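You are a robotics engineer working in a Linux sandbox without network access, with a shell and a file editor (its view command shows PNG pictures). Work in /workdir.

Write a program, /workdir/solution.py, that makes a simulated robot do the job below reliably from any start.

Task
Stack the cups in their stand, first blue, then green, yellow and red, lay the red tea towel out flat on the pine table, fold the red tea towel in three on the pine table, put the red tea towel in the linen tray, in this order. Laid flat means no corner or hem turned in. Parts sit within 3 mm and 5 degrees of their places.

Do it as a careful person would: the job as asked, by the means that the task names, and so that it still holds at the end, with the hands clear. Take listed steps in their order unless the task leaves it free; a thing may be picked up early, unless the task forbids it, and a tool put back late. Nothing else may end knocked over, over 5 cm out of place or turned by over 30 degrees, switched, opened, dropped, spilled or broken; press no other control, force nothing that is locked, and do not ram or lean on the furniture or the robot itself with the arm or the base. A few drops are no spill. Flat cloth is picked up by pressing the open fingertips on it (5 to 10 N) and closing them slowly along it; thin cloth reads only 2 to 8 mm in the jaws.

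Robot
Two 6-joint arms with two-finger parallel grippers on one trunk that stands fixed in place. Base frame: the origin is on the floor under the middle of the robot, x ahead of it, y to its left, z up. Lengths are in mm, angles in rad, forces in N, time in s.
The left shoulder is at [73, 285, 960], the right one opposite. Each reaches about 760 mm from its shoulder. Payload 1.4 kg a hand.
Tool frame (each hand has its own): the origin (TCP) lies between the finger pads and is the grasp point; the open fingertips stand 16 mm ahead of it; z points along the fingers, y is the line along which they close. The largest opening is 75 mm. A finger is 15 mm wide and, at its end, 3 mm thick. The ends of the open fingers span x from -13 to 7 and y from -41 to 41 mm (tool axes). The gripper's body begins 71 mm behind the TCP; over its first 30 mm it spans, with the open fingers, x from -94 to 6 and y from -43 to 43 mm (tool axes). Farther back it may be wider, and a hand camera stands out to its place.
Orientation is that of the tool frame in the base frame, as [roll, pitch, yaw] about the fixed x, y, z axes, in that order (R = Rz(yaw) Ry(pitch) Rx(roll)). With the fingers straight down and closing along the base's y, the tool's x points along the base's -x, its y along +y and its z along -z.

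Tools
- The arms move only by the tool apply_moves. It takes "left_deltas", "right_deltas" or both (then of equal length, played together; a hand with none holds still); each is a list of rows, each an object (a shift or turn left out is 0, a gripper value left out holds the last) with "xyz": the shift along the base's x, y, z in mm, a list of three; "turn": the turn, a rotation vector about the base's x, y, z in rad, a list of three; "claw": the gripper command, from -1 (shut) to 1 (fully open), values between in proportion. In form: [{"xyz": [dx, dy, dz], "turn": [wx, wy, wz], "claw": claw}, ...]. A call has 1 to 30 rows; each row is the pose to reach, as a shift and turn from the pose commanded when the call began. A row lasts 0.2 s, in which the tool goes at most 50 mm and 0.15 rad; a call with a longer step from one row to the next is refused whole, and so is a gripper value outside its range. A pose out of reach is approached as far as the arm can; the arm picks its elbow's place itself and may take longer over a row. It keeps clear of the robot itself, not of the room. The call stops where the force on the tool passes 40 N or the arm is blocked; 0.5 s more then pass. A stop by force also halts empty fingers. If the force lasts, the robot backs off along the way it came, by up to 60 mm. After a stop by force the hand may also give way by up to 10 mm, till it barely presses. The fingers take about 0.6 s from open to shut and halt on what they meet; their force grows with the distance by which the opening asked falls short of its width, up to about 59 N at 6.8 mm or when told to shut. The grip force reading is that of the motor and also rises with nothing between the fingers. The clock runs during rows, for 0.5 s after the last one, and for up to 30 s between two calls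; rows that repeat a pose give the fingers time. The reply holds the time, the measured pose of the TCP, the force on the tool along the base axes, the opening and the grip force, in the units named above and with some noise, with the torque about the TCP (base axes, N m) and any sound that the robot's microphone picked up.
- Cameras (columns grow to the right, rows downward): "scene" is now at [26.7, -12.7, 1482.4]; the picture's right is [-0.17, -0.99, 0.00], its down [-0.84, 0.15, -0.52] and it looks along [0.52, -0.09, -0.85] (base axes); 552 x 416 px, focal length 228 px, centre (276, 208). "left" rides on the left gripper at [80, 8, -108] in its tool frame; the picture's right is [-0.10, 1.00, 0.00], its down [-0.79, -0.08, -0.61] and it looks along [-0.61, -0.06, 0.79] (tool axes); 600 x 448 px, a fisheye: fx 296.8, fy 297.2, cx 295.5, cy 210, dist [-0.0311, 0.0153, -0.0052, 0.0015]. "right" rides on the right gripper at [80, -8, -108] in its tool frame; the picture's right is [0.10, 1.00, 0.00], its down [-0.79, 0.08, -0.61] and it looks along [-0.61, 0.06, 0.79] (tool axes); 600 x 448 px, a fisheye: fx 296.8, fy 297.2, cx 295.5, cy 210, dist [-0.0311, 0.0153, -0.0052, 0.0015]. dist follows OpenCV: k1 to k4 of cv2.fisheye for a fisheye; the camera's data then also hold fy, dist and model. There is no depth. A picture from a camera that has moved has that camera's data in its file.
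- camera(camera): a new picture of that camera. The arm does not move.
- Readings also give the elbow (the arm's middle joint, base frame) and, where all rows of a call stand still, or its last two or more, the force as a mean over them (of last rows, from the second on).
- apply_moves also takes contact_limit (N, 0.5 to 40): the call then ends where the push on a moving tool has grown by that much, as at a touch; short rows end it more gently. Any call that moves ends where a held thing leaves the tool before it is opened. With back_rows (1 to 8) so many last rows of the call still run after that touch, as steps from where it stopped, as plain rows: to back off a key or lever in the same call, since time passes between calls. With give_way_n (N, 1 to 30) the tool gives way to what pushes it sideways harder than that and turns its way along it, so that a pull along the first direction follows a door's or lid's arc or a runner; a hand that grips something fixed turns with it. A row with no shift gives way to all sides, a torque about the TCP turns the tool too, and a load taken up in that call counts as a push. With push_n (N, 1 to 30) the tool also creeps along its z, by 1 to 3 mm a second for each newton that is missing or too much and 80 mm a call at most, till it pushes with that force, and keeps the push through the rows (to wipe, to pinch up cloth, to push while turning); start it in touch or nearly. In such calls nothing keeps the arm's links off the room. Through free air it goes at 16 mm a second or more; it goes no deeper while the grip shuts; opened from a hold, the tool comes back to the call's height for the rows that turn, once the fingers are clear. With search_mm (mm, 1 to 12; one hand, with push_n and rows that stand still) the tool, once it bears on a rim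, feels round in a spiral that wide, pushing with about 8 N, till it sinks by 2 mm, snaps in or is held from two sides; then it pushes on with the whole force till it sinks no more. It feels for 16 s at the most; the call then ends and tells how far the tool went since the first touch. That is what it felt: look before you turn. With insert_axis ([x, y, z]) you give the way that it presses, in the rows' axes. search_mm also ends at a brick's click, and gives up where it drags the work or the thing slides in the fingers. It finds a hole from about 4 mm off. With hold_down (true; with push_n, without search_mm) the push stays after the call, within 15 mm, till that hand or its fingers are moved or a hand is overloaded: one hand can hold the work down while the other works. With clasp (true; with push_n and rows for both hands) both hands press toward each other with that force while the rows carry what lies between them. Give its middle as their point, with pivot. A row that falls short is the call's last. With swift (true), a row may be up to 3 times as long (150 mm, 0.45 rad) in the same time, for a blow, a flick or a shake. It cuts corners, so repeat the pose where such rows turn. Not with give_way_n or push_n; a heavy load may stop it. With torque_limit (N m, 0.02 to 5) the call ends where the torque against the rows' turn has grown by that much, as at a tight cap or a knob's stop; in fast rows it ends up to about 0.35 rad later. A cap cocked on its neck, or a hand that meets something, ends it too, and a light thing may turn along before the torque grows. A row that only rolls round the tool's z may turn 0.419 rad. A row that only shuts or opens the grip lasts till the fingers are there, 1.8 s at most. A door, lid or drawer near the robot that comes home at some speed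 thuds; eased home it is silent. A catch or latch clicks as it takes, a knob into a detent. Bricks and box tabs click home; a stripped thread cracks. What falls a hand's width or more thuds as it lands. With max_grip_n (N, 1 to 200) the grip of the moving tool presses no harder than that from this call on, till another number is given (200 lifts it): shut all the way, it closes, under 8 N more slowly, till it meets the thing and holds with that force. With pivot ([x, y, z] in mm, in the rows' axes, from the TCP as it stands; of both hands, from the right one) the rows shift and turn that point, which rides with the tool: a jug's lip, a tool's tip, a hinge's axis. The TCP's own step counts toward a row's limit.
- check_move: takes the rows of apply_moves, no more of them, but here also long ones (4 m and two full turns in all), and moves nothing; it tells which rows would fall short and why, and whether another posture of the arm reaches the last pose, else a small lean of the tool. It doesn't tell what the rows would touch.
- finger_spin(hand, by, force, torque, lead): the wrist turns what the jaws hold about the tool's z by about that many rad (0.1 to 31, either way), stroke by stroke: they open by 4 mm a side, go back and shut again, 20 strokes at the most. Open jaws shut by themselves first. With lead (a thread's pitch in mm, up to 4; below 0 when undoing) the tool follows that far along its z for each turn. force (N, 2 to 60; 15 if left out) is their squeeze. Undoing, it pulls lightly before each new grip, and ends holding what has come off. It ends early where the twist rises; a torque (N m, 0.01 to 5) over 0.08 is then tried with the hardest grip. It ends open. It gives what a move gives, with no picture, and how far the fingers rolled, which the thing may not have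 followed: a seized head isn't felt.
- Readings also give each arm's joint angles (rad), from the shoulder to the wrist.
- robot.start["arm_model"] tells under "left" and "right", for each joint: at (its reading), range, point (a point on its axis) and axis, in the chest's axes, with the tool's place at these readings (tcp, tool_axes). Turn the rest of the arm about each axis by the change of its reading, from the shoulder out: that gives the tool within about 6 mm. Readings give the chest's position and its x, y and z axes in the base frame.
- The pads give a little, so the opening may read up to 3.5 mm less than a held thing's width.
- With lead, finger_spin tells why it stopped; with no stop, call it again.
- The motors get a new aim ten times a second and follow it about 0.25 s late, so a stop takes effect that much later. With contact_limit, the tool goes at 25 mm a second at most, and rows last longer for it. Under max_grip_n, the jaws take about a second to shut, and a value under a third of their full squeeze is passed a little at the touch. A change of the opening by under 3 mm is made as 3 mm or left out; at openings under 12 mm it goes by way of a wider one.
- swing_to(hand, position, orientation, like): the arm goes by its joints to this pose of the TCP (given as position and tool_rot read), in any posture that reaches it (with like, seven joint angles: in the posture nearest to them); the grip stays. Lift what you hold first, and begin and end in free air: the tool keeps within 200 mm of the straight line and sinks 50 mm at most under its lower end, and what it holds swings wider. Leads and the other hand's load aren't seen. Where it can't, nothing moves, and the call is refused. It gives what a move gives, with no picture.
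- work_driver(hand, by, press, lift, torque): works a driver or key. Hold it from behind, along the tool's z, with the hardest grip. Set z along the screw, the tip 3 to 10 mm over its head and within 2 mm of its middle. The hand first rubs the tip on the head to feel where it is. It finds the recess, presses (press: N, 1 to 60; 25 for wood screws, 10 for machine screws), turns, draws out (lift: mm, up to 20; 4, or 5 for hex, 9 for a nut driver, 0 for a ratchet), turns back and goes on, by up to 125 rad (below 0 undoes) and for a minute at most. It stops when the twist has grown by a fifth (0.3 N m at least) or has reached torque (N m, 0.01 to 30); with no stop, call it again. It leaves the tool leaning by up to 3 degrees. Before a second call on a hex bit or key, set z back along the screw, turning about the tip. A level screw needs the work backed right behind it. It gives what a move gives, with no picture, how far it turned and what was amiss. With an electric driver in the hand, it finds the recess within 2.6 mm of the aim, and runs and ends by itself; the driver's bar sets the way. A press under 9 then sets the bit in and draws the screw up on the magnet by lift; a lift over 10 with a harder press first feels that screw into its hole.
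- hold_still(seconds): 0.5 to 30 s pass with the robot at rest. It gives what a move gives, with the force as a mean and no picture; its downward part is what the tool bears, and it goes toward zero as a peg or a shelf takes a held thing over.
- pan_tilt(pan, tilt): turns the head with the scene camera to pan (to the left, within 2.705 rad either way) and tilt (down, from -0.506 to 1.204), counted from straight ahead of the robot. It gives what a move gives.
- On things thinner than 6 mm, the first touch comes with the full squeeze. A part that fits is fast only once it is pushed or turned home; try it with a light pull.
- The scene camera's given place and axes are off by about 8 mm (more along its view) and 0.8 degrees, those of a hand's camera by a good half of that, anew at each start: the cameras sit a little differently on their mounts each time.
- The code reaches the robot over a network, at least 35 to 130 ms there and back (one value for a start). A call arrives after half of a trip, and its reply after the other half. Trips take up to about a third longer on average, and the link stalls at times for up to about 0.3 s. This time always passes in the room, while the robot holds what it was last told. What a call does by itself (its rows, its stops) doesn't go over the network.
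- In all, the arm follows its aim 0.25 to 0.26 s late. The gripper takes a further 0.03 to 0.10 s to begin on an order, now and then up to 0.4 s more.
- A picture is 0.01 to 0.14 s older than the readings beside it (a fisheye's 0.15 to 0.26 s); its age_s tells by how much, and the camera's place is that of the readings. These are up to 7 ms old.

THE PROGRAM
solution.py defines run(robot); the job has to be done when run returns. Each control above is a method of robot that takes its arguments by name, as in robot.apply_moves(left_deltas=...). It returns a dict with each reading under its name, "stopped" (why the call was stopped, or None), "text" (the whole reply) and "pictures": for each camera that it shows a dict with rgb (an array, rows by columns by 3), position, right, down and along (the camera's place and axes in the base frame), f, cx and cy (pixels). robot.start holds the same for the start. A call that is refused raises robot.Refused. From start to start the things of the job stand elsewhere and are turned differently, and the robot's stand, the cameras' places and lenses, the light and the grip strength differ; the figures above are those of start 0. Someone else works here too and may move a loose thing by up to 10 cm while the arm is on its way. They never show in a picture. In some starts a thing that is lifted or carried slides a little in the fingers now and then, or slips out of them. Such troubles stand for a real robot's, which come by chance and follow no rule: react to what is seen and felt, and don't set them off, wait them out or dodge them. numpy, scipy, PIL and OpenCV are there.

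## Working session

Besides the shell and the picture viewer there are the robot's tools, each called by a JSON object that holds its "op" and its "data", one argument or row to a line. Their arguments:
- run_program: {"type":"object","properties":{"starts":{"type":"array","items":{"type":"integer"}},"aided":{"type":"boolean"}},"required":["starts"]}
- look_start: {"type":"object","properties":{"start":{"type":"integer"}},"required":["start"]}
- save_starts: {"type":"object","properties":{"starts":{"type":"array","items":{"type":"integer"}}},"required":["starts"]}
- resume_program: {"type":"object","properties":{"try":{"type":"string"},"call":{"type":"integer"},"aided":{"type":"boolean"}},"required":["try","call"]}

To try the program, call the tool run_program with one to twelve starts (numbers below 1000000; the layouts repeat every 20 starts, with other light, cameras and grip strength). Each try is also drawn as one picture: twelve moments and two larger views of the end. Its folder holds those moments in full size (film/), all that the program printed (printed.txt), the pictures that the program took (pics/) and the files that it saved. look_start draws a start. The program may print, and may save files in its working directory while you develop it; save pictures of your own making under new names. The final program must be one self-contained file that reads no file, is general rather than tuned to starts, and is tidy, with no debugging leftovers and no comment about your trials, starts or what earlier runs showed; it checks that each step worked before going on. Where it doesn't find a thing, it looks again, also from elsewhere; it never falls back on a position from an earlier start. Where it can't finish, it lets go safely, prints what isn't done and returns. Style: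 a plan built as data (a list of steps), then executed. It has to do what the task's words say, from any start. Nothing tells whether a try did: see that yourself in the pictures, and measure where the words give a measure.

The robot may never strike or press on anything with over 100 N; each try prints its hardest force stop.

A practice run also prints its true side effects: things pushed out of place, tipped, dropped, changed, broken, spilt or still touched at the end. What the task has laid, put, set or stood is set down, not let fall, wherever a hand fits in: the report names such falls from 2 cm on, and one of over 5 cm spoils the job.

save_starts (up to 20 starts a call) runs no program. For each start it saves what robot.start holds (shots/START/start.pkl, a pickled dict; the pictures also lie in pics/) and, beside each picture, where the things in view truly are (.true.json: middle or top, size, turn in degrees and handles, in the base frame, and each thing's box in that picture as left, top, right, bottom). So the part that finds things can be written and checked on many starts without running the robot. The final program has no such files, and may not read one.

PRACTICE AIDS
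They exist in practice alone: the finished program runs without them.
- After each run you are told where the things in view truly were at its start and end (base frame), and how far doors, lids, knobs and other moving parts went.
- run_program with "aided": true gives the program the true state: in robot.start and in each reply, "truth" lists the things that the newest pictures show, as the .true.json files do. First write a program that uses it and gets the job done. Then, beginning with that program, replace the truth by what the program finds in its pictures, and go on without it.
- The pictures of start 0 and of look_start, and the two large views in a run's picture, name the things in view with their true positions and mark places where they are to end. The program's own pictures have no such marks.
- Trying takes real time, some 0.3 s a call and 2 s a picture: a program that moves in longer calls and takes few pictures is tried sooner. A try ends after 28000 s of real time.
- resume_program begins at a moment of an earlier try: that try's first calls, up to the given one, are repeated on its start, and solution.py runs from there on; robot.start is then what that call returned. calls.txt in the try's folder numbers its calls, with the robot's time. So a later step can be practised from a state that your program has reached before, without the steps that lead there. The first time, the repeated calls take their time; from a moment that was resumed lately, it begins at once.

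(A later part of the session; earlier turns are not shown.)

```bash
cd /workdir; cat src/h_cups.py; cat dev/ht3.py; cat dev/harness.py; cat dev/build.sh
```

```text
# ---------------------------------------------------------------- stacking the cups

HANDLE_GRIP = np.array([45.0, 0.0, 29.0]), tool(np.pi, deg(55))
HANDLE_OPENING, HANDLE_BACK, BODY_GRIP_HEIGHT = 36.0, 26.0, 33.0
HANDLE_WIDTHS, BODY_WIDTHS = (2.5, 10.0), (47.0, 59.0)
HOVER = STAND_HEIGHT + 12


def claw_for(opening):
    return min(opening / 37.5 - 1, 1.0)


def pose_on(body, grip):
    """World pose of a grip that is given in a body's axes."""
    return body.world(grip[0]), body.axes @ grip[1]


def grip_of(body, pose):
    return body.local(pose[0]), body.axes.T @ pose[1]


def body_in(pose, grip):
    """Where a body is that a hand at this pose holds by this grip."""
    axes = pose[1] @ grip[1].T
    return Body(pose[0] - axes @ grip[0], axes)


def load_of(grip):
    return (CUP_HULL - grip[0]) @ grip[1]


def upright(cup):
    return Body(cup.world(23 * UP) - 23 * UP, rot_z(cup.yaw), cup.match)


class Stacker:
    """Puts cups into the stand. The wires leave room only for a cup held by its handle, so a cup
    whose handle is out of reach, or that stands in the hand's way, is first set down elsewhere."""

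    def __init__(self, worker, hand="right"):
        self.worker, self.rig, self.hand = worker, worker.rig, hand
        self.arm = worker.arms[hand]
        self.stacked = []

    @property
    def room(self):
        return self.worker.room

    def seat(self, gap, height):
        """A cup on the stand's axis with its handle in the given gap between the wires."""
        stand = self.room.stand
        return Body(at_height(stand.position, TABLE_Z + height), rot_z(stand.yaw + gap * np.pi / 2))

    def seat_height(self):
        return STAND_FLOOR + CUP_PITCH * len(self.stacked)

    def way_in_free(self, gap, heights):
        poses = [pose_on(self.seat(gap, height), HANDLE_GRIP) for height in (self.seat_height() - 4, HOVER + 10)]
        poses += [shifted(pose, HANDLE_BACK * self.seat(gap, 0).axes[:, 0]) for pose in poses]
        return all(self.worker.fits(self.hand, pose, heights, hand_points(HANDLE_OPENING), 2.0) for pose in poses)

    def in_the_way(self, gap, colour):
        """The things that keep the hand from lowering this cup through a gap; None if it is out of reach."""
        loose = set(self.room.cups) - set(self.stacked) - {colour} | {"towel"}
        fixed = {"stand", colour, *self.stacked}
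        if not self.way_in_free(gap, self.room.heights(loose | fixed)):
            return None
        return [name for name in sorted(loose) if not self.way_in_free(gap, self.room.heights(loose - {name} | fixed, 12.0))]

    def choose_gap(self, colour):
        def cost(gap):
            blocking = self.in_the_way(gap, colour)
            if blocking is None:
                return np.inf
            handle = self.seat(gap, 0).axes[:, 0]
            turn = abs(wrap(bearing(-handle) - bearing(self.room.stand.position - SHOULDER[self.hand])))
            other = self.stacked and handle @ self.room.cups[self.stacked[-1]].axes[:, 0] < 0.7
            return 2 * turn + 0.5 * len(blocking) + 2 * ("towel" in blocking) + 3 * bool(other)

        gap = min(range(4), key=cost)
        if cost(gap) == np.inf:
            raise Failure("the stand is out of reach")
        return gap

    def handle_free(self, cup, heights):
        """Whether the hand can come at the cup's handle and lift it."""
        pose = pose_on(cup, HANDLE_GRIP)
        poses = pose, shifted(pose, HANDLE_BACK * cup.axes[:, 0]), shifted(pose, 130 * UP)
        return cup.tilt < deg(6) and all(
            self.worker.fits(self.hand, pose, heights, hand_points(HANDLE_OPENING), 5.0, 0.12) for pose in poses)

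    def body_grips(self, cup, heights):
        """Grips from above that keep the fingers off the handle and have room, the best first."""
        grips = []
        for turn, lean in product(deg([-40, -25, -10, 10, 25, 40, 130, 145, 160, 180, 200, 215, 230]), deg([0, 12, 24, 36, 45])):
            grip = BODY_GRIP_HEIGHT * UP, tool(turn, lean)
            pose = pose_on(cup, grip)
            if self.arm.reaches(shifted(pose, 55 * UP), 0.05) and self.worker.fits(self.hand, pose, heights, hand_points(75.0)):
                grips.append((lean + 0.2 * np.abs(self.arm.solve(pose)[4:]).sum(), grip))
        return [grip for _, grip in sorted(grips, key=lambda entry: entry[0])]

    def spots(self, colour, gap):
        """Flat, free places for a cup, well clear of the hand's way to the stand; the nearest first."""
        room, seat = self.room, self.seat(gap, 0)
        spots = room.table.grid(20.0, 45.0).reshape(-1, 3)
        heights = room.heights({colour}, 52.0)
        free = heights[room.cells(spots)] <= TABLE_Z
        if room.board:
            spots[room.board.outside(spots) < -32, 2] = BOARD_TOP
            free |= (spots[:, 2] == BOARD_TOP) & (heights[room.cells(spots)] <= BOARD_TOP)
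        along, aside = seat.local(spots)[:, :2].T
        free &= (length(spots - seat.position) > 130) & ((along < 0) | (along > 290) | (np.abs(aside) > 95))
        spots = spots[free & (length((spots - SHOULDER[self.hand])[:, :2]) < 580)]
        return spots[np.argsort(length(spots - room.cups[colour].position))]

    def plan_move(self, colour, gap):
        """A grip on the cup's body, and a place from where its handle can be taken."""
        cup, heights = self.room.cups[colour], self.room.heights({colour}, 12.0)
        grips = self.body_grips(cup, heights) or self.body_grips(cup, self.room.heights({colour}, 4.0))
        for turns in ((0, 25, -25), (50, -50, 75, -75)):
            for spot, turn in product(self.spots(colour, gap), deg(turns)):
                place = Body(spot, rot_z(bearing(SHOULDER[self.hand] - spot) + turn))
                if not self.handle_free(place, heights):
                    continue
                for grip in grips:
                    pose = pose_on(place, grip)
                    if self.arm.reaches(shifted(pose, 45 * UP), 0.07) and self.worker.fits(self.hand, pose, heights, hand_points(75.0)):
                        return grip, place
        raise Failure("no way to take the %s cup" % colour)

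    def see_cup(self, colour, doubt, least=0.55):
        """Measures a cup anew with the hand's camera; False if it is not where it was."""
        view, old = self.rig.look(self.hand), self.room.cups[colour]
        cup = fit_cup(old, colour, view, doubt, tilt=0.1 if doubt else 0.04)
        trace("see", colour, view, old, cup)
        if cup.match < least:
            return False
        self.room.cups[colour] = cup if cup.tilt > deg(5) else upright(cup)
        return True

    def holds(self, widths):
        return not self.rig.stopped and widths[0] < self.arm.opening < widths[1]

    def let_go(self, back=(0, 0, 0)):
        """Opens the hand and takes it up from where it is."""
        self.worker.grip(self.hand, max(self.arm.claw, claw_for(self.arm.opening + 30)))
        pose = shifted(self.arm.pose, back)
        self.rig.move(self.hand, pose, shifted(pose, 55 * UP), step=14.0)

    def set_down(self, colour, grip, place):
        """Carries the cup to a place and stands it there; False if it was lost on the way."""
        pose = pose_on(place, grip)
        carried_there = self.worker.travel(self.hand, shifted(pose, 22 * UP), {colour}, load_of(grip))
        self.room.cups[colour] = place
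        return carried_there and self.rig.move(self.hand, shifted(pose, -4 * UP), step=7.0, free=False)

    def move_cup(self, colour, gap):
        grip, place = self.plan_move(colour, gap)
        self.worker.travel(self.hand, shifted(pose_on(self.room.cups[colour], grip), 55 * UP), claw=1.0)
        if not self.see_cup(colour, 12.0):
            return False
        cup = self.room.cups[colour]
        pose = pose_on(cup, grip)
        self.rig.move(self.hand, shifted(pose, 40 * UP), pose, step=14.0)
        self.rig.settle(self.hand, 2.5, 1)
        grip = grip_of(cup, self.arm.pose)
        trace("grip", self.worker.grip(self.hand, -1.0))
        done = self.holds(BODY_WIDTHS) and self.set_down(colour, grip, place)
        trace("down", done, self.arm.opening, self.arm.pose[0] - pose_on(place, grip)[0])
        self.let_go()
        return done and self.see_cup(colour, 8.0)

    def take_handle(self, colour):
        """Pinches the cup's handle and lifts it; returns the grip, or None."""
        def before():
            cup = upright(self.room.cups[colour])
            return shifted(pose_on(cup, HANDLE_GRIP), HANDLE_BACK * cup.axes[:, 0])

        self.worker.travel(self.hand, shifted(before(), 115 * UP), claw=1.0)
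        if not self.see_cup(colour, 12.0):
            return None
        self.rig.move(self.hand, shifted(before(), 80 * UP), before(), step=20.0, claw=claw_for(HANDLE_OPENING))
        if not self.see_cup(colour, 0.0):
            return None
        cup = upright(self.room.cups[colour])
        self.rig.move(self.hand, pose_on(cup, HANDLE_GRIP), step=8.0)
        self.rig.settle(self.hand, 2.0, 2)
        grip = grip_of(cup, self.arm.pose)
        trace("pinch", self.worker.grip(self.hand, -1.0), grip[0])
        if not self.holds(HANDLE_WIDTHS):
            self.let_go(HANDLE_BACK * cup.axes[:, 0])
            return None
        self.rig.move(self.hand, shifted(self.arm.pose, 30 * UP), step=10.0)
        return grip[0] * [1, 0, 1], HANDLE_GRIP[1]

    def see_held(self, colour, grip, view):
        """The grip as the picture shows it, for the cup may have slid or tipped in the fingers."""
        fits = []
        for pitch in deg([0, 9, -9, 20, -20, 32]):
            guess = body_in(view.tool, (grip[0], rot([0, pitch, 0]) @ grip[1]))
            fits.append(fit_body(guess, np.r_[2.5, 1.5, 2.0, 0.03, 0.05, 1e-4], [view], cup_marks(colour), (6.0, 3.0, 1.5), grip[0]))
            if fits[-1].match > 0.85:
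                break
        cup = max(fits, key=lambda fit: fit.match)
        trace("held", grip_of(cup, view.tool)[0], np.degrees(turn_of(grip_of(cup, view.tool)[1] @ HANDLE_GRIP[1].T)), len(fits))
        return cup

    def see_stand(self, view, held, gap, doubt):
        """Measures the stand by its wires; False if it is not where it was. The lowest cup, which
        the ring in the base centres, tells the stand's distance better than a picture does."""
        hidden = [held.world(CUP_BODY)] + [self.room.cups[name].world(CUP_MOUTH) for name in self.stacked[-1:]]
        shifts = box(np.arange(-doubt, doubt + 0.1, 1.5), np.arange(-doubt, doubt + 0.1, 0.5), [0])
        stand = fit_wires(self.seat(gap, 0), [view], hidden, shifts, deg([0.0] if self.stacked else np.arange(-5, 5.1, 1.25)))
        trace("both", "", view, held, held, self.room.stand, stand)
        if stand.match < 0.15:
            return False
        if self.stacked:
            off = stand.local(self.room.cups[self.stacked[0]].position)[0]
            stand.position = stand.world([off - np.clip(off, -0.7, 0.7), 0, 0])
        self.room.stand = Body(stand.position, stand.axes @ rot_z(-gap * np.pi / 2))
        return True

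    def insert(self, colour, grip, gap):
        """Lowers the held cup between the wires; False if it was lost or could not go in."""
        def over(height, back=0.0):
            seat = self.seat(gap, height)
            return shifted(pose_on(seat, grip), back * seat.axes[:, 0])

        if not self.worker.travel(self.hand, over(HOVER), {colour}, load_of(grip)):
            return False
        for doubt in (9.0, 3.0, 3.0):
            view = self.rig.look(self.hand)
            held = self.see_held(colour, grip, view)
            if held.match < 0.5 or not self.see_stand(view, held, gap, doubt):
                return False
            grip = grip_of(held, view.tool)
            miss = self.seat(gap, HOVER).local(held.position)
            trace("miss", miss, np.degrees(held.tilt))
            if length(miss[:2]) < 2.5 and held.tilt < deg(2):
                break
            self.rig.move(self.hand, over(HOVER), step=8.0)
        height = self.seat_height()
        if not self.rig.move(self.hand, over(HOVER - 25), over(height + 11), step=9.0):
            return False
        self.rig.settle(self.hand)
        trace("above", self.seat(gap, height + 11).local(body_in(self.arm.pose, grip).position))
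        self.rig.move(self.hand, over(height - 3), step=4.0, free=False)
        for _ in range(3):
            miss = self.seat(gap, height).local(body_in(self.arm.pose, grip).position)
            trace("seated", miss, self.arm.force)
            if length(miss[:2]) < 1.2 and miss[2] < 3:
                break
            self.rig.follow({self.hand: [self.arm.goal]}, free=False)
        self.room.cups[colour] = Body(at_height(body_in(self.arm.pose, grip).position, TABLE_Z + height), self.seat(gap, 0).axes)
        self.worker.grip(self.hand, claw_for(HANDLE_OPENING))
        self.rig.move(self.hand, over(height, HANDLE_BACK), over(height + 60, HANDLE_BACK + 20), step=12.0)
        view = self.rig.look(self.hand)
        trace("see", colour, view, self.room.cups[colour], fit_cup(self.room.cups[colour], colour, view, 0.0, tilt=0.04))
        self.rig.move(self.hand, over(HOVER, HANDLE_BACK + 20), step=20.0)
        self.stacked.append(colour)
        return True

    def stack(self, colour):
        for _ in range(8):
            gap = self.choose_gap(colour)
            blocking = self.in_the_way(gap, colour)
            trace("stack", colour, gap, blocking)
            if "towel" in blocking:
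                raise Failure("towel in the way")
            if blocking or not self.handle_free(self.room.cups[colour], self.room.heights({colour})):
                if not self.move_cup((blocking + [colour])[0], gap):
                    self.search()
                continue
            grip = self.take_handle(colour)
            if grip is None:
                self.search()
                continue
            if self.insert(colour, grip, gap):
                return
            self.rig.look(self.hand); self.rig.look("scene")
            raise Failure("insert failed")

    def search(self):
        self.worker.travel(self.hand, sided(self.hand, *SURVEY[0]), claw=1.0)
        views = self.worker.tour([self.hand], SURVEY[3:] + (PARK,))
        for colour in set(CUP_CHROMA) - set(self.stacked):
            self.room.cups[colour] = find_cup(colour, views, self.room.table) or self.room.cups[colour]
            trace("found", colour, self.room.cups[colour])
__name__='x'
exec(open('/workdir/dev/handletest.py').read())
def make(bias=0.22,front=0.5,fb=0.25,fs=0.1,cap=0.7,grow=1.0,asym=0.3):
  def handle_scores(cup, colour, view):
    size = view.focal[0] / length(cup.position - view.position)
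    line = np.array([HANDLE_LINE[1:-1] @ rot_z(turn).T for turn in HANDLE_TURNS])
    points = cup.world(line).reshape(-1, 3)
    tangents = unit(np.gradient(line, axis=1) @ cup.axes.T).reshape(-1, 3)
    pixels, normals = view.normals(points, np.stack([tangents, tangents], 1))
    aside = (HANDLE_TUBE * size * 1.3 + 1.5) * normals
    image = blur(view.features(), 0.3 + 0.5 * size)
    body, mouth = view.cover(cup.world(CUP_BODY)), view.cover(cup.world(CUP_MOUTH), 2)
    wall = np.median(image[body & ~mouth] if (body & ~mouth).sum() > 20 else image[body], 0)
    middle, left, right = (sample(image, pixels + side * aside) for side in (0, 1, -1))
    ridge, way = middle - (left + right) / 2, wall - (left + right) / 2
    beside = ((ridge * unit(way)).sum(1) - asym * np.abs(((left - right) * unit(way)).sum(1))) / np.maximum(length(way), 0.25)
    before = (length(ridge) - asym * length(left - right)) / fs
    shown = sample(view.clear * ~view.cover(cup.world(CUP_BODY), int(grow + size)), pixels)
    facing = (points - cup.position) @ cup.axes[:, :2] @ cup.local(view.position)[:2] > 0
    inner = cv2.erode((body & ~mouth).astype(np.float32), np.ones((3, 3)))
    score = shown * (np.clip(beside, 0, cap) - bias) + front * facing * sample(view.clear * inner, pixels) * (np.clip(before, 0, cap) - fb)
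    return score.reshape(line.shape[:2]).mean(1) * min(size, 2.0)
  return handle_scores
import sys
for kw in eval(sys.argv[1]):
    print(kw); evaluate(make(**kw))

import pickle as _pk, os as _os, copy as _copy, sys as _sys, traceback as _tb
np.set_printoptions(precision=2,suppress=True,linewidth=200)
SPY=[None]
def _plain(x):
    if isinstance(x,(Body,Slab)): return (type(x).__name__,{k:_plain(v) for k,v in x.__dict__.items()})
    if isinstance(x,dict): return {k:_plain(v) for k,v in x.items()}
    return _copy.deepcopy(x)
def _unplain(x):
    if isinstance(x,tuple) and len(x)==2 and isinstance(x[0],str) and x[0] in('Body','Slab'): return globals()[x[0]](**x[1])
    if isinstance(x,dict): return {k:_unplain(v) for k,v in x.items()}
    return x
class Spy:
    """dev only: records every call, and the worker's state after it"""
    def __init__(s,robot):
        s._r=robot; s.start=robot.start; s.Refused=robot.Refused; s.log=[('start',{},robot.start)]; s.n=0; s.truth=robot.start.get('truth'); s.w=None; s.states={}; s.extra={}
        SPY[0]=s; s.file=open('trace.txt','w'); s.clock=0
    def snap(s):
        w=s.w
        if w is None or w.room is None: return
        s.states[s.n]=dict(cal=_plain(w.rig.calibration.__dict__),arms={h:_plain({k:v for k,v in a.__dict__.items() if k!='calibration'}) for h,a in w.arms.items()},
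            room=_plain({k:v for k,v in w.room.__dict__.items() if k not in('grid','heap')}),heap=np.nonzero(w.room.heap)+(w.room.heap[w.room.heap>0].astype(np.float32),),extra=_plain(s.extra))
    def __getattr__(s,name):
        f=getattr(s._r,name)
        def call(**kw):
            s.snap(); s.n+=1
            r=f(**kw); s.log.append((name,kw,r)); s.clock=r.get('clock',s.clock)
            if r.get('truth') and r.get('pictures'): s.truth=r['truth']
            if r.get('stopped'): trace('[stopped]',r['stopped'][:150])
            return r
        return call
    def save(s):
        s.snap(); _pk.dump(s.log,open('log.pkl','wb')); _pk.dump(s.states,open('states.pkl','wb')); s.file.close()
        if s.w and s.w.room: _pk.dump((s.w.rig.calibration.__dict__,s.w.room.table.__dict__),open('cal2.pkl','wb'))
def begin(robot,run=None,call=None):
    spy=Spy(robot)
    if run: spy.start=_pk.load(open('/workdir/runs/013_start12/log.pkl','rb'))[0][2] if 'left_position' not in robot.start else robot.start
    w=spy.w=Worker(spy)
    if run:
        st=_pk.load(open('/workdir/runs/%s/states.pkl'%run,'rb'))[call]; spy.n=call; spy.extra=_unplain(st['extra'])
        w.rig.calibration.__dict__.update(st['cal'])
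        for h in HANDS: w.arms[h].__dict__.update(st['arms'][h])
        room=_unplain(st['room']); w.room=Room(room['table']); w.room.__dict__.update(room); w.room.heap[st['heap'][:2]]=st['heap'][2]
        spy.log=[None]*call+spy.log
    return spy,w
def guarded(spy,f):
    try: f()
    except Failure as e: print('FAIL',e); trace('FAIL',e)
    except Exception: print(_tb.format_exc()[-1500:])
    finally: spy.save()
def T(name): return [t for t in SPY[0].truth or [] if name in t['name']]
def err(rig,h):
    a=rig.arms[h]; p,R=a.pose; g,G=a.pose_at(a.goal)
    return 'pos %s err %s rot %s F %s open %.1f'%(p.round(1),(p-g).round(1),np.degrees(turn_of(R@G.T)).round(1),a.force,a.opening)
def _dots(im,px,col,s=1,o=(0,0),r=1):
    for u in (np.asarray(px).reshape(-1,2)-o+.5)*s-.5:
        if np.all(np.abs(u)<5000): cv2.circle(im,tuple(np.round(u*8).astype(int)),int(r*8),col,-1,cv2.LINE_AA,3)
def _b(b): return '%s y%.0f t%.1f m%.2f'%(b.position.round(1),np.degrees(b.yaw),np.degrees(b.tilt),b.match)
def trace(tag,*a):
    n=SPY[0].n if SPY[0] else 0
    views=[x for x in a if isinstance(x,View)]
    print(n,'%.0fs'%SPY[0].clock,tag,*[_b(x) if isinstance(x,Body) else (str(x.round(1)).replace('\n','') if isinstance(x,np.ndarray) else round(x,2) if isinstance(x,float) else x) for x in a if not isinstance(x,View)],file=SPY[0].file,flush=True)
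    if views and tag in('see','both'):
        v=views[0]; im=cv2.resize(v.rgb[...,::-1],None,fx=2,fy=2,interpolation=cv2.INTER_CUBIC); B=[x for x in a if isinstance(x,Body)]
        _dots(im,outline(v,B[1].world(CUP_BODY),40)[1],(255,255,255),2); _dots(im,v.project(B[1].world(HANDLE_LINE)),(255,0,255),2); _dots(im,v.project(B[1].world(CUP_MOUTH[::3])),(255,255,0),2)
        if tag=='both': _dots(im,v.project(B[3].world(wire_points(np.arange(151,0,-10.)))),(255,0,255),2); _dots(im,v.project(B[3].world(STAND_DISC[:48:2])),(255,0,0),2)
        cv2.imwrite('t%03d_%s.jpg'%(n,tag),im[:600,200:1000])
START=int((_os.getcwd().split('start')[-1]).split('_')[0]) if 'start' in _os.getcwd() else int(_os.environ.get('V',0))
FAKE='fake' in _sys.argv[0]
def truth_text():
    t=T('towel') if SPY[0] else None
    if not t: return ''
    t=t[0]; c=np.array(t['own_corners'],float)
    return 'TRUE %.2f top %d %s sides %s'%(t['lies_open'],t['top_z'],str(c.round().astype(int).tolist()).replace(' ',''),length(c-np.roll(c,-1,0)).round().astype(int))
#!/bin/bash
# build.sh experiment.py... : sources + harness + experiment
cd /workdir; cat src/[a-y]*.py dev/harness.py "$@" > solution.py; python3 -m py_compile solution.py && wc -l solution.py
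```

```bash
cd /workdir; cat src/i_pinching.py src/j_outline.py
```

```text
# ---------------------------------------------------------------- handling cloth

OTHER = {"left": "right", "right": "left"}
SIDE = {"left": 1, "right": -1}
FINGER_END = np.array([2.0, 0.0, 16.0])
TOUCH_Z = TABLE_Z + 6
JOINT_STIFFNESS = 1000 * np.array([80.0, 80.0, 80.0, 10.0, 10.0, 10.0])
HELD_OPENING, EASY_ELBOW = 0.8, 1.1
POSTURES = sorted((0.8 * toe ** 2 + lean ** 2, toe, lean)
                  for toe, lean in product(deg(np.arange(-96, 97, 6)), deg(np.arange(-24, 118, 3))))
PINCH_POSTURES = [(cost, toe, lean) for cost, toe, lean in POSTURES if abs(toe) < deg(55) and lean < deg(64)]


class Slip(Failure):
    """The cloth was not caught, or did not stay in the fingers."""


class Spot(NamedTuple):
    """A place for the fingertips. They close across the heading yaw; tilt swings them ahead of the robot."""
    point: np.ndarray
    yaw: float = 0.0
    tilt: float = 0.0

    def at(self, height):
        return self._replace(point=at_height(self.point, TOUCH_Z + height))

    def by(self, shift):
        return self._replace(point=self.point + shift)


def level(vector):
    return np.asarray(vector, float) * [1, 1, 0]


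def abreast(middle, span, yaw=0.0, toe=0.0, turn=0.0):
    """Spots for both hands side by side, facing yaw; each hand toes in, and both turn, by the angles given."""
    across = heading(yaw + np.pi / 2)
    return {hand: Spot(middle + SIDE[hand] * span / 2 * across, yaw + turn - SIDE[hand] * toe) for hand in HANDS}


def elbow_room(hand, spots):
    """The way to the other hand, and how far this one may reach out along it."""
    if OTHER[hand] not in spots:
        return UP, np.inf
    gap = level(spots[OTHER[hand]].point - spots[hand].point)
    own, other = (hand_points(50.0) @ tool(spots[name].yaw).T @ unit(gap) for name in (hand, OTHER[hand]))
    return unit(gap), (length(gap) + own.max() + other.min()) / 2 - 9


class Pincher:
    """Takes hold of cloth and moves it."""

    def __init__(self, worker):
        self.worker, self.rig, self.arms = worker, worker.rig, worker.arms
        self.spots, self.holders = {}, set()
        self.heights = None

    def mind_room(self):
        self.heights = self.worker.room.heights({"towel"}, 8.0)
        self.heights[self.heights <= BOARD_TOP] = TABLE_Z - 8

    def posture(self, hand, spots, postures=POSTURES, margin=0.07):
        """Joint angles that put the fingertips on the hand's spot: as upright and as true to its heading
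        as the room, the other hand and an easy bend of the elbow allow. None if there are none."""
        point, yaw, tilt = spots[hand]
        way, room = elbow_room(hand, spots)
        points, least, best = hand_points(50.0), np.inf, None
        for cost, toe, lean in postures:
            if cost > least:
                break
            axes = rot([0, -tilt, 0]) @ tool(yaw + toe, lean)
            pose = point - axes @ FINGER_END + 5 * abs(np.sin(lean)) * UP, axes
            q = self.arms[hand].solve(pose)
            cost += 4 * max(EASY_ELBOW - q[2], 0) ** 2
            if (cost < least and joint_margin(q) > margin and ((carried(pose, points) - point) @ way).max() < room
                    and self.worker.fits(hand, pose, self.heights, points, 2.0, margin)):
                least, best = cost, q
        return best

    def can_pinch(self, hand, spots):
        return self.posture(hand, {**self.spots, **spots}, PINCH_POSTURES) is not None

    def on_floor(self, spot):
        return spot.at(self.worker.room.floor(spot.point) - TABLE_Z)

    def fingertips(self, hand):
        return carried(self.arms[hand].pose, FINGER_END)

    def joints(self, hand):
        """Joint angles for the hand's spot, or for one a little above it."""
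        for rise in (0, 10, 20, 45):
            q = self.posture(hand, {**self.spots, hand: self.spots[hand].by(rise * UP)})
            if q is not None:
                return q
        raise Slip("the %s hand cannot reach %s" % (hand, np.round(self.spots[hand].point)))

    def glide(self, *stages, step=22.0, opening=None, free=True):
        """Takes the fingertips along straight lines through the stages, each a spot for every hand."""
        tracks, before = {hand: [self.arms[hand].goal] for hand in stages[0]}, dict(self.spots)
        try:
            for stage in stages:
                parts = int(max(length(spot.point - self.spots[hand].point) for hand, spot in stage.items()) / 45) + 1
                first = dict(self.spots)
                for share in np.linspace(0, 1, parts + 1)[1:]:
                    self.spots.update({hand: Spot(*(a + share * (b - a) for a, b in zip(first[hand], spot)))
                                       for hand, spot in stage.items()})
                    goals = {hand: self.joints(hand) for hand in stage}
                    rows = max(max(length(forward(hand, q)[0] - forward(hand, tracks[hand][-1])[0]) / step,
                                   np.abs(q - tracks[hand][-1]).max() / (0.006 * step)) for hand, q in goals.items())
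                    for hand, q in goals.items():
                        tracks[hand] += list(np.linspace(tracks[hand][-1], q, max(round(rows), 1) + 1)[1:])
        except Slip:
            self.spots = before
            raise
        claws = None if opening is None else {hand: [claw_for(opening)] for hand in tracks}
        done = self.rig.follow({hand: track[1:] for hand, track in tracks.items()}, claws, free)
        if not done:
            self.spots.update({hand: self.spots[hand]._replace(point=self.fingertips(hand)) for hand in tracks})
        return done

    def carry(self, *stages, step=20.0):
        """A glide during which the cloth has to stay in the fingers."""
        for _ in range(3):
            done = self.glide(*stages, step=step, free=False)
            if self.holding(self.holders) != self.holders:
                break
            if done:
                return
            hand = min(stages[0])
            stages = stages[np.argmin([length(stage[hand].point - self.spots[hand].point) for stage in stages]):]
        raise Slip("the towel slipped")

    def moved(self, hands, shift):
        return {hand: self.spots[hand].by(shift) for hand in hands}

    def hover(self, spots):
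        """Brings the open hands to where their fingers point at the spots from a little way off."""
        self.spots.update({hand: spot.by(10 * UP) for hand, spot in spots.items()})
        poses = {hand: self.arms[hand].pose_at(self.joints(hand)) for hand in spots}
        poses = {hand: shifted(pose, 10 * UP - 85 * pose[1][:, 2]) for hand, pose in poses.items()}
        self.spots.update({hand: spots[hand]._replace(point=carried(pose, FINGER_END)) for hand, pose in poses.items()})
        self.rig.follow({hand: self.worker.route(hand, pose) for hand, pose in poses.items()}, {hand: [1.0] for hand in spots})

    def bear(self, hand, force, shifts):
        """Joint aims that take the goal through the shifts and press the fingertips down without
        letting them slide."""
        arm = self.arms[hand]
        track = [arm.solve(shifted(arm.pose_at(arm.goal), shift)) for shift in shifts]
        arm.goal = track[-1]
        give = jacobian(hand, arm.goal)[:3].T @ -UP / JOINT_STIFFNESS
        return [aim + part * give for aim, part in zip(arm.aims(track)[0], np.broadcast_to(force, len(track)))]

    def press(self, hands, force):
        """Presses the fingertips down on their spots, going deeper till the table is felt."""
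        for hand in hands:
            self.arms[hand].goal = self.joints(hand)
        done = self.rig.send({hand: self.bear(hand, force * np.linspace(0, 1, 4), np.zeros((4, 3))) for hand in hands})
        for _ in range(3):
            hands = [hand for hand in hands if self.arms[hand].force[2] < 0.55 * force]
            if not done or not hands:
                break
            done = self.rig.send({hand: self.bear(hand, force, [-3.5 * UP]) for hand in hands})
        return done

    def stroke(self, shifts, force, *openings):
        """Moves the pressing fingertips along the cloth, a row for each opening."""
        shares = np.linspace(0, 1, len(openings) + 1)[1:, None]
        self.spots.update({hand: self.spots[hand].by(shift) for hand, shift in shifts.items()})
        return self.rig.send({hand: self.bear(hand, force, shares * shift) for hand, shift in shifts.items()},
                             {hand: [claw_for(opening) for opening in openings] for hand in shifts})

    def work_fingers(self, hands, *openings):
        return self.rig.call([{hand: (self.arms[hand].aim, claw_for(opening)) for hand in hands} for opening in openings], {})

    def pinch(self, spots, opening, force, feeds=None):
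        """Presses the fingertips on the cloth, shuts them and lifts them a little. While it shuts,
        a hand moves along its feed, so that one finger leaves the cloth under it where it is."""
        self.glide({hand: spot.by(55 * UP) for hand, spot in spots.items()}, opening=opening)
        pressed = self.glide({hand: spot.by(8 * UP) for hand, spot in spots.items()}, step=13.0, free=False)
        self.spots.update(spots)
        pressed = self.press(spots, force if pressed else force / 2)
        trace("pressed", *[err(self.rig, hand) for hand in spots])
        if not (pressed and feeds and self.stroke({hand: feeds[hand] * opening / 2 for hand in spots}, force, 0.0, 0.0)):
            self.work_fingers(spots, 0.0)
        trace("pinched", *[err(self.rig, hand) for hand in spots])
        for _ in range(2):
            if self.glide({hand: self.spots[hand].at(30) for hand in spots}, step=12.0, free=False):
                break
        self.holders |= self.holding(spots)
        for hand in spots: trace("PINCH", hand, opening, force, bool(feeds), "roll %.0f lean %.0f elbow %.2f" % (np.degrees(self.arms[hand].q[5]), np.degrees(np.arccos(-self.arms[hand].pose[1][2, 2])), self.arms[hand].q[2]), self.arms[hand].opening)

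    def holding(self, hands):
        return {hand for hand in hands if self.arms[hand].opening > HELD_OPENING}

    def rise(self, hands):
        self.holders -= set(hands)
        self.glide(self.moved(hands, 25 * UP), self.moved(hands, 90 * UP), step=18.0, free=False)

    def let_go(self, hands, opening=40.0):
        self.work_fingers(hands, opening / 2, opening)
        self.rise(hands)

    def smooth_out(self, ways, opening, force):
        """Lets go with the fingertips on the table, so that the outer finger draws the pleat out."""
        self.spots.update({hand: self.on_floor(self.spots[hand]) for hand in ways})
        self.press(ways, force)
        trace("smooth", *[err(self.rig, hand) for hand in ways])
        openings = np.linspace(0, opening, 5)
        if not self.stroke({hand: way * opening / 2 for hand, way in ways.items()}, force, *openings[1:]):
            self.work_fingers(ways, opening)
        trace("smoothed", *[err(self.rig, hand) for hand in ways])
        self.rise(ways)

    def park(self, hands=HANDS):
        self.spots = {hand: spot for hand, spot in self.spots.items() if hand not in hands}
        self.rig.follow({hand: self.worker.route(hand, sided(hand, *PARK)) for hand in hands}, {hand: [1.0] for hand in hands})

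    def span(self):
        return length(self.spots["left"].point - self.spots["right"].point)

    def stretch(self, most):
        """Parts the hands till the cloth between them pulls; returns how far apart they then are."""
        while True:
            across = unit(self.spots["left"].point - self.spots["right"].point)
            apart = length(self.fingertips("left") - self.fingertips("right"))
            trace("stretch", self.span(), apart, self.arms["left"].opening, self.arms["right"].opening)
            if self.span() - apart > 14 or self.span() > most:
                return apart
            self.carry({hand: self.spots[hand].by(13 * SIDE[hand] * across) for hand in HANDS}, step=14.0)


# ---------------------------------------------------------------- the towel as it lies

TOWEL_HALF = np.array([225.0, 150.0])
CLOTH_Z, PLAN_STEP, BORDER_STEP = TABLE_Z + 2, 2.0, 3.0


def disc(radius):
    size = 2 * int(round(radius / PLAN_STEP)) + 1
    return cv2.getStructuringElement(cv2.MORPH_ELLIPSE, (size, size))


class Outline:
    """The towel from above, as one picture shows it. size is the share of its full area that it covers."""

    def __init__(self, view, area, hidden=()):
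        self.grid = area.grid(PLAN_STEP)
        seen = view.look(clear_of(view, hidden), self.grid) > 0.99
        red = blur(view.look(redness(view).astype(np.float32), self.grid), 0.7) * seen
        red = red > np.clip(0.27 * np.percentile(red, 99), 0.09, 0.22)
        solid = cv2.morphologyEx(red.astype(np.uint8), cv2.MORPH_OPEN, disc(2))
        self.mask = largest(cv2.morphologyEx(solid, cv2.MORPH_CLOSE, disc(12)))
        self.size = self.mask.sum() * PLAN_STEP ** 2 / (4 * TOWEL_HALF.prod())
        self.points = self.grid[self.mask]
        self.border = self.trace_border() if self.size > 0.004 else None

    def trace_border(self):
        cells = max(cv2.findContours(self.mask.astype(np.uint8), cv2.RETR_EXTERNAL, cv2.CHAIN_APPROX_NONE)[0], key=len)[:, 0]
        points = ndimage.gaussian_filter1d(self.grid[cells[:, 1], cells[:, 0]], 1.0, 0, mode="wrap")
        way = np.r_[0, np.cumsum(length(np.diff(points, axis=0)))]
        return np.array([np.interp(np.arange(0, way[-1], BORDER_STEP), way, values) for values in points.T]).T

    def extreme(self, way, near=None, reach=50.0):
        """The point of the border that lies farthest along a way, of those near a point; or None."""
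        border = self.border if near is None else self.border[length(level(self.border - near)) < reach]
        if not len(border):
            return None
        depth = border @ way
        return border[depth > depth.max() - 1.5].mean(0)

    def around(self, point, radius=60.0):
        return self.points[length(level(self.points - point)) < radius]

    def angle(self, tip, radius=60.0):
        """The angle that the cloth fills round a point of the border."""
        return 2 * len(self.around(tip, radius)) * (PLAN_STEP / radius) ** 2

    def inmost(self):
        """Points of the towel, those deepest within its outline first."""
        depth = ndimage.distance_transform_edt(self.mask)[::6, ::6]
        return self.grid[::6, ::6][depth > 0][np.argsort(-depth[depth > 0])]

    def rectangle(self):
        """The smallest rectangle round the towel, its x along the side that points ahead."""
        centre, sides, angle = cv2.minAreaRect(self.border[:, :2].astype(np.float32))
        quarters = int(round(angle / 90))
        return Slab(np.array(centre), deg(angle - 90 * quarters), np.roll(sides, quarters) / 2 + PLAN_STEP / 2, CLOTH_Z)

    def shortfall(self, half):
        """How far the border is from a rectangle of the given size, where it is so most."""
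        fitted = self.rectangle()
        rim = Slab(fitted.centre, fitted.yaw, half, CLOTH_Z)
        gaps = cdist(rim.world(rim.rim(4.0, 0.0)[0]), self.border)
        return float(max(gaps.min(1).max(), gaps.min(0).max()))
```

```bash
cd /workdir; cat src/k_towel.py; cat dev/e12.py; cat dev/e3.py; cat dev/handletest.py
```

```text
# ---------------------------------------------------------------- spreading, folding and putting away the towel

TOWEL_LENGTH, TOWEL_WIDTH = 2 * TOWEL_HALF
PACKET_HALF = TOWEL_HALF / [3, 1]
HANG_Z, NEAREST_X, CROWN_YAW = TOUCH_Z + 490, 240.0, deg(20)
PINCH_OPENING, PINCH_FORCE, SMOOTH_FORCE = 46.0, 9.0, 4.0
CREASE_INSET = 30.0
V = dict(path=((56, 72), (88, 14), (2, 10)), crown=400.0, rest=19.0, packet=75.0, off=14.0, smooth=4.0, wide=62.0)


@dataclass
class Corner:
    """A corner of the towel's outline, the way out of it, and where and how to pinch beside it."""
    tip: np.ndarray
    outward: np.ndarray
    inset: np.ndarray
    yaw: float
    feed: np.ndarray = None


class Launderer:
    """Works on the towel in the lane between the tray and the stand, its length pointing ahead."""

    def __init__(self, worker):
        self.worker, self.rig, self.hands = worker, worker.rig, Pincher(worker)
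        self.near = self.middle = None
        self.doubted = False

    @property
    def room(self):
        return self.worker.room

    def find_lane(self):
        """The table's near edge, and the middle of a lane that keeps off the tray and the stand."""
        room = self.room
        self.hands.mind_room()
        self.near = room.table.centre[0] - TABLE_HALF[0] + 4
        heights, middles = room.heights({"towel"}, 0.0), np.arange(-200.0, 250.0, 4.0)
        things = (heights > TABLE_Z + 3) & (room.table.outside(room.grid) < -5) & (room.grid[..., 0] > MOUNT_FRONT)
        gaps = np.abs(room.grid[things][:, 1] - middles[:, None]) - TOWEL_HALF[1]
        tall = gaps[:, heights[things] > TRAY_TOP].min(1, initial=np.inf)
        cost = 4 * np.maximum(26 - gaps.min(1), 0) + 3 * np.maximum(45 - tall, 0) + np.maximum(105 - tall, 0)
        self.middle = middles[(cost + 0.1 * np.abs(middles)).argmin()]

    def place(self, ahead, left, height):
        """A point given from the middle of the lane's near end."""
        return np.array([self.near + ahead, self.middle + left, TOUCH_Z + height])

    def in_lane(self, span, *path):
        """Stages for both hands in the lane, from pairs of x and height."""
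        return [abreast(self.place(x - self.near, 0, height), span) for x, height in path]

    def outline(self, view, area):
        outline = Outline(view, area, [cup.world(CUP_HULL) for colour, cup in self.room.cups.items() if colour == "red"])
        return None if outline.border is None else outline

    def survey(self, whole=True):
        """The towel as the scene camera sees it; with whole, the things round it are found anew too."""
        table, view = self.room.table, self.rig.look("scene")
        if whole:
            self.worker.check_stock(view)
            self.find_lane()
        outline = self.outline(view, Slab(table.centre, table.yaw, table.half + 30, CLOTH_Z))
        if outline is None:
            raise Failure("the towel is not to be seen")
        self.room.heap[:] = 0
        self.room.heap[self.room.cells(outline.points)] = 70 if outline.size < 0.35 else 35
        trace("SURVEY", outline.size, 2 * outline.rectangle().half, outline.shortfall(TOWEL_HALF), outline.shortfall(PACKET_HALF), "lane", self.middle, truth_text())
        return outline

    def sharpen(self, hand, corner, doubt):
        """Measures a corner anew with a hand's camera; False if it is not within the doubt of its place."""
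        outline = self.outline(self.rig.look(hand), Slab(corner.tip[:2], 0.0, np.full(2, doubt + 50), CLOTH_Z))
        tip = outline and outline.extreme(corner.outward, corner.tip, doubt + 25)
        trace("sharpen", hand, corner.tip, None if tip is None else tip - corner.tip)
        if tip is None or length(tip - corner.tip) > doubt:
            return False
        corner.tip = tip
        return True

    def spots_for(self, corners, deeper=0.0):
        """Where to pinch beside the corners: a little farther in, if a hand has no room there."""
        def spot(corner, depth):
            return self.hands.on_floor(Spot(corner.tip + corner.inset - depth * corner.outward, corner.yaw))

        spots = {hand: spot(corner, deeper) for hand, corner in corners.items()}
        for hand, corner in corners.items():
            for depth in deeper + np.array([0, 8, 16, 28, 42]):
                spots[hand] = spot(corner, depth)
                if self.hands.can_pinch(hand, spots):
                    break
            else:
                raise Slip("the %s hand has no room to pinch" % hand)
        return spots

    def take(self, corners, opening=PINCH_OPENING, force=PINCH_FORCE):
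        """Pinches the towel beside the corners, one for each hand; a miss is tried again farther in.
        Where a hand's camera does not bear a corner out, the scene camera is asked once more."""
        missing = corners
        for attempt in range(4):
            self.hands.hover(self.spots_for(missing))
            agreed = [self.sharpen(hand, corner, 25.0) for hand, corner in missing.items()]
            if not attempt:
                self.doubted = not (all(agreed) or self.doubted)
                if self.doubted:
                    raise Slip("the towel is not where it was")
            feeds = {hand: corner.feed for hand, corner in missing.items() if corner.feed is not None}
            self.hands.pinch(self.spots_for(missing, 4.0 * attempt), opening + 6 * attempt, force + attempt, feeds)
            missing = {hand: corner for hand, corner in corners.items() if hand not in self.hands.holders}
            if not missing:
                return
            self.hands.let_go(missing)
        raise Slip("the fingers do not catch the towel")

    def end_corners(self, outline, facing, inset=10.0):
        """The corners of the side that faces a heading, for both hands; None if it is no short hem."""
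        first = outline.extreme(heading(facing - deg(45)))
        tips = sorted((first, outline.extreme(heading(facing + deg(45)), first, TOWEL_WIDTH + 40)), key=lambda tip: -tip[1])
        across = unit(tips[0] - tips[1])
        yaw = wrap(bearing(across) - np.pi / 2)
        body = -heading(yaw) * np.sign(np.cos(yaw - facing))
        trace("end", np.degrees(facing), *tips, length(tips[0] - tips[1]), np.degrees([outline.angle(tip) for tip in tips]))
        if length(tips[0] - tips[1]) < 190 or max(map(outline.angle, tips)) > deg(140):
            return None
        return {hand: Corner(tip, unit(SIDE[hand] * across - body), inset * body - 24 * SIDE[hand] * across, yaw,
                             -SIDE[hand] * across) for hand, tip in zip(HANDS, tips)}

    def put_down(self):
        """Lays whatever the hands still hold in the lane, and takes them away."""
        hands = self.hands
        holders = hands.holding(hands.holders)
        idle = [hand for hand in hands.spots if hand not in holders]
        if idle:
            hands.let_go(idle)
            hands.park(idle)
        if holders:
            if max(hands.spots[hand].point[2] for hand in holders) > TOUCH_Z + 60:
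                for point in (330, 0, 300), (130, 0, 35):
                    stage = abreast(self.place(*point), 200.0 * (len(holders) - 1))
                    hands.glide({hand: stage[hand] for hand in holders}, free=False)
            hands.let_go(holders)
        hands.park()

    def take_anywhere(self, hand, outline):
        hands = self.hands
        spots = (hands.on_floor(Spot(point, -SIDE[hand] * deg(30))) for point in outline.inmost())
        spot = next((spot for spot in spots if hands.can_pinch(hand, {hand: spot})), None)
        for opening in (50.0, 65.0, 75.0) if spot else ():
            hands.hover({hand: spot})
            hands.pinch({hand: spot}, opening, 3.0 if outline.size < 0.3 else PINCH_FORCE)
            if hands.holders:
                return
            hands.let_go([hand])
        raise Slip("the fingers do not catch the towel")

    def trail(self, holder, hang, last):
        """Drags the hanging towel over the table so that its lowest corner is left lying free."""
        side = SIDE[holder]
        start, end = self.place(75, -20 - side * 85, hang), self.place(380, 25 + side * 95, last)
        self.hands.carry({holder: Spot(self.place(170, 0, hang + 40))}, {holder: Spot(start + 30 * UP)}, step=26.0)
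        self.hands.carry({holder: Spot(start)}, {holder: Spot(end)})
        return unit(level(start - end))

    def take_tail(self, hand, way):
        outline = self.survey(whole=False)
        tip = outline.extreme(way)
        outward = unit(tip - outline.around(tip, 70.0).mean(0))
        self.doubted = True
        self.take({hand: Corner(tip, outward, -20 * outward, bearing(-outward))})

    def lay_crown(self, outline):
        """Finds two opposite corners, each as the lowest when the towel hangs, and lays the towel
        down from them. It then lies doubled along its diagonal with a short hem free on the right."""
        hands = self.hands
        self.take_anywhere("left", outline)
        way = self.trail("left", 370, 70)
        hands.let_go(["left"])
        hands.park(["left"])
        holder = "right"
        self.take_tail(holder, way)
        for _ in range(3):
            self.take_tail(OTHER[holder], self.trail(holder, 480, 190))
            hands.carry(abreast(self.place(220, 60, V["crown"]), 380, 0.0, deg(20)))
            span = hands.stretch(505)
            trace("DIAGONAL", span, truth_text())
            self.rig.look("scene")
            if span > 400:
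                break
            side = SIDE[holder]
            hands.carry({holder: Spot(self.place(160, side * 150, 340)), OTHER[holder]: Spot(self.place(160, -side * 50, 500))})
            hands.let_go([holder])
            hands.park([holder])
            holder = OTHER[holder]
        else:
            raise Slip("no two opposite corners were found")
        end = self.place(min(205, 425 - self.near), -125, 14) + span / 2 * heading(CROWN_YAW + np.pi / 2)
        stages = [abreast(end + ahead * heading(CROWN_YAW) + height * UP, span, CROWN_YAW, deg(20))
                  for ahead, height in ((285, 300), (260, 235), (0, 0))]
        stages[-1]["left"].point[2] = TRAY_TOP + 25
        hands.carry(*stages)
        hands.let_go(HANDS)

    def hang(self, x):
        """Lifts the towel clear of the table by the held hem, and draws that taut; returns its span."""
        span = self.hands.span()
        middle = (self.hands.spots["left"].point + self.hands.spots["right"].point) / 2
        self.hands.carry(*self.in_lane(span - 12, ((middle[0] + self.near + 250) / 2, 250), (x, HANG_Z - TOUCH_Z)), step=26.0)
        return self.hands.stretch(320) + 2

    def lay_toward(self, corners):
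        """Hangs the towel by the corners and drags it toward the robot, so that its far end lies smooth."""
        self.take(corners)
        span, last = self.hang(590.0), max(NEAREST_X, self.near + 20)
        self.hands.carry(*self.in_lane(span, (650, 470), (last, 190), (last + 50, 14)))
        self.hands.let_go(HANDS)

    def lay_away(self, corners):
        """Hangs the towel by its far corners and lays it out, drawing it up over the table's edge."""
        wanted, reach = self.near + TOWEL_LENGTH + 12, self.farthest(TOWEL_WIDTH - 2 * PINCH_OPENING)
        inset = np.clip(wanted - reach, 10, 45)
        for corner in corners.values():
            corner.inset = corner.inset - (inset - 10) * heading(corner.yaw)
        self.take(corners)
        span, far = self.hang(self.near + 90), min(wanted - inset, reach)
        trace("away", wanted, reach, inset, span)
        self.hands.carry(*self.in_lane(span, (self.near - 25, 470), (self.near - 15, 400), (self.near + 200, 200),
                                       (far - 70, 35), (far, 6)), step=18.0)
        self.hands.smooth_out({hand: heading(SIDE[hand] * np.pi / 2) for hand in HANDS}, V["wide"], V["smooth"])

    def farthest(self, span):
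        """How far ahead both hands can bring their fingertips down with their elbows still bent."""
        for x in np.arange(770.0, 600.0, -5.0):
            spots = self.in_lane(span, (x, 0))[0]
            postures = [self.hands.posture(hand, spots) for hand in HANDS]
            if all(q is not None and q[2] > 0.72 for q in postures):
                return x
        return 600.0

    def lies_flat(self, outline):
        return outline.size > 0.92 and outline.shortfall(TOWEL_HALF) < 20

    def spread(self):
        """Lays the towel by one end and then by the other, for the free end straightens as it hangs."""
        facing, lays = None, 0
        for _ in range(V.get("rounds", 24)):
            outline = self.survey()
            if self.lies_flat(outline):
                return outline
            corners = facing is not None and lays < 6 and outline.size > 0.3 and self.end_corners(outline, facing)
            try:
                if corners:
                    lays += 1
                    trace("DO", "away" if facing == 0 else "toward")
                    self.lay_away(corners) if facing == 0 else self.lay_toward(corners)
                    facing = np.pi if facing == 0 else 0
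                else:
                    facing, lays = CROWN_YAW - deg(56), 0
                    self.lay_crown(outline)
                self.hands.park()
            except Slip as slip:
                trace("SLIP", slip)
                self.put_down()
        raise Failure("the towel does not lie flat")

    def fold(self, outline):
        """Pinches a crease across the towel a third of the way along, draws the towel back within
        easy reach, and lays the crease on the far hem, which leaves three layers."""
        hands, towel = self.hands, outline.rectangle()
        ahead, left = heading(towel.yaw), heading(towel.yaw + np.pi / 2)

        def corner(hand, x, end, along):
            side = SIDE[hand]
            return Corner(towel.world([x, side * towel.half[1]]), unit(end * ahead + side * left),
                          along * ahead - CREASE_INSET * side * left, towel.yaw + np.pi / 2)

        self.take({hand: corner(hand, -towel.half[0], -1, towel.half[0] * 2 / 3) for hand in HANDS})
        span = hands.span()
        far = max(self.near + 190, 470.0) - towel.centre[0]

        def stage(back, height):
            return abreast(towel.world([far - back, 0], TOUCH_Z + height), span, towel.yaw, turn=np.pi / 2)

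        hands.carry({hand: spot.by(-30 * ahead).at(150) for hand, spot in hands.spots.items()}, stage(V.get("back", 190), 160), step=16.0)
        self.rig.look("scene")
        ends = {hand: corner(hand, far, 1, 0.0) for hand in HANDS}
        for hand in HANDS:
            self.sharpen(hand, ends[hand], 45.0)
        trace("far", truth_text())
        hem = ends["left"].tip - ends["right"].tip
        middle, yaw = (ends["left"].tip + ends["right"].tip) / 2, bearing(hem) - np.pi / 2
        hands.carry(*[abreast(at_height(middle - back * heading(yaw), TOUCH_Z + height), span, yaw, turn=np.pi / 2)
                      for back, height in ((150, 100), (80, 50), (V["rest"] + 10, 18), (V["rest"], 8))], step=14.0)
        trace("laid", *[err(self.rig, hand) for hand in HANDS])
        self.rig.look("left")
        hands.let_go(HANDS, 26.0)
        hands.park()

    def put_away(self, outline):
        """Pinches a rib across the folded towel's left end, and lays the towel lengthwise into the tray."""
        hands, packet = self.hands, outline.rectangle()
        ahead, left, opening = heading(packet.yaw), heading(packet.yaw + np.pi / 2), V["packet"]
        inset = opening / 2 + 6
        self.take({"left": Corner(packet.world(packet.half), unit(ahead + left), (V['off'] - packet.half[0]) * ahead - inset * left, packet.yaw)},
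                  opening, PINCH_FORCE + 5)
        hang = 2 * packet.half[1] - inset - opening / 2
        hands.carry({"left": Spot(packet.world([0, 30], TOUCH_Z + 160), packet.yaw)},
                    {"left": Spot(packet.world([0, -20], TOUCH_Z + hang + 60), packet.yaw)}, step=18.0)
        self.worker.check_stock(self.rig.look("scene"))
        tray = self.room.tray
        last = packet.half[1] - hang + 10

        def over(x, height):
            point = tray.world([x, V['off']], TOUCH_Z + height)
            return {"left": Spot(point, tray.yaw + np.pi / 2, np.clip((point[0] + 0.7 * height - 480) / 260, 0, 1.3))}

        hands.carry(over(0, hang + 60), over(last + hang + 40, hang + 55))
        self.rig.look("scene")
        hands.carry(over(last + hang + 20, hang + 10), *[over(last + x, z) for x, z in V['path']], step=16.0)
        self.rig.look("left")
        hands.smooth_out({"left": -1.3 * heading(tray.yaw)}, opening, 3.0)
        hands.park()
def run(robot):
    spy,w=begin(robot,'013_start12',27) if FAKE else begin(robot)
    def f():
        if not FAKE: w.calibrate()
        L=Launderer(w); o=L.spread(); print('flat')
        L.fold(o); L.put_away(L.survey()); L.survey()
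    guarded(spy,f)
def run(robot):
    spy=SPY[0]=Spy(robot); w=Worker(spy); s=Stacker(w)
    try:
        w.calibrate(); r=w.room
        _pk.dump((w.rig.calibration.__dict__,r.table.__dict__),open('cal2.pkl','wb'))
        for k,c in r.cups.items(): trace(k,c)
        trace('stand',r.stand,r.heap.max(),(r.heap>0).sum()*16)
        for c in CUP_CHROMA: s.stack(c)
        w.travel('right',sided('right',*PARK))
    except Failure as e: print('FAIL',e)
    finally: spy.save()
exec(open('/workdir/dev/load.py').read())
S=pickle.load(open('dev/handleviews.pkl','rb'))
def mk(d):
    v=View.__new__(View); v.__dict__.update(d); v.scores={}; return v
S=[(r,c,y,[(mk(d),Body(**f)) for d,f in L if f['match']>0.4]) for r,c,y,L in S]
def evaluate(fn,show=True):
    res={'all':[],'search':[],'single':[]}; bad=[]
    for r,c,y,L in S:
        sc=[fn(Body(f.position,rot(np.cross(UP,f.axes[:,2]))),c,v) for v,f in L]
        def e(s):
            s=ndimage.gaussian_filter1d(s,1.5,mode='wrap'); b=s.argmax(); d=np.abs(np.degrees(wrap(HANDLE_TURNS-HANDLE_TURNS[b])))
            return np.degrees(wrap(HANDLE_TURNS[b]-deg(y))),s[b],s[b]-s[d>30].max()
        res['all'].append(e(sum(sc))); sub=[s for s,(v,f) in zip(sc,L) if v.name=='right' and v.idx>10]
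        if sub: res['search'].append(e(sum(sub)))
        if abs(res['all'][-1][0])>12 or sub and abs(res['search'][-1][0])>12: bad.append((r,c,y,np.round(res['all'][-1],2).tolist(),np.round(res['search'][-1],2).tolist()))
        res['single']+=[e(s) for s in sc]
    for k,a in res.items():
        a=np.array(a); ok=np.abs(a[:,0])<=12
        print(k,len(a),'bad',(~ok).sum(),'median err %.1f'%np.median(np.abs(a[ok,0])),'ok margin pct',np.percentile(a[ok,2],[2,10,50]),'bad margin',np.percentile(a[~ok,2],[50,90,100]) if (~ok).any() else '')
    if show:
        for b in bad: print('  ',b)
if __name__=='__main__': evaluate(handle_scores)
```

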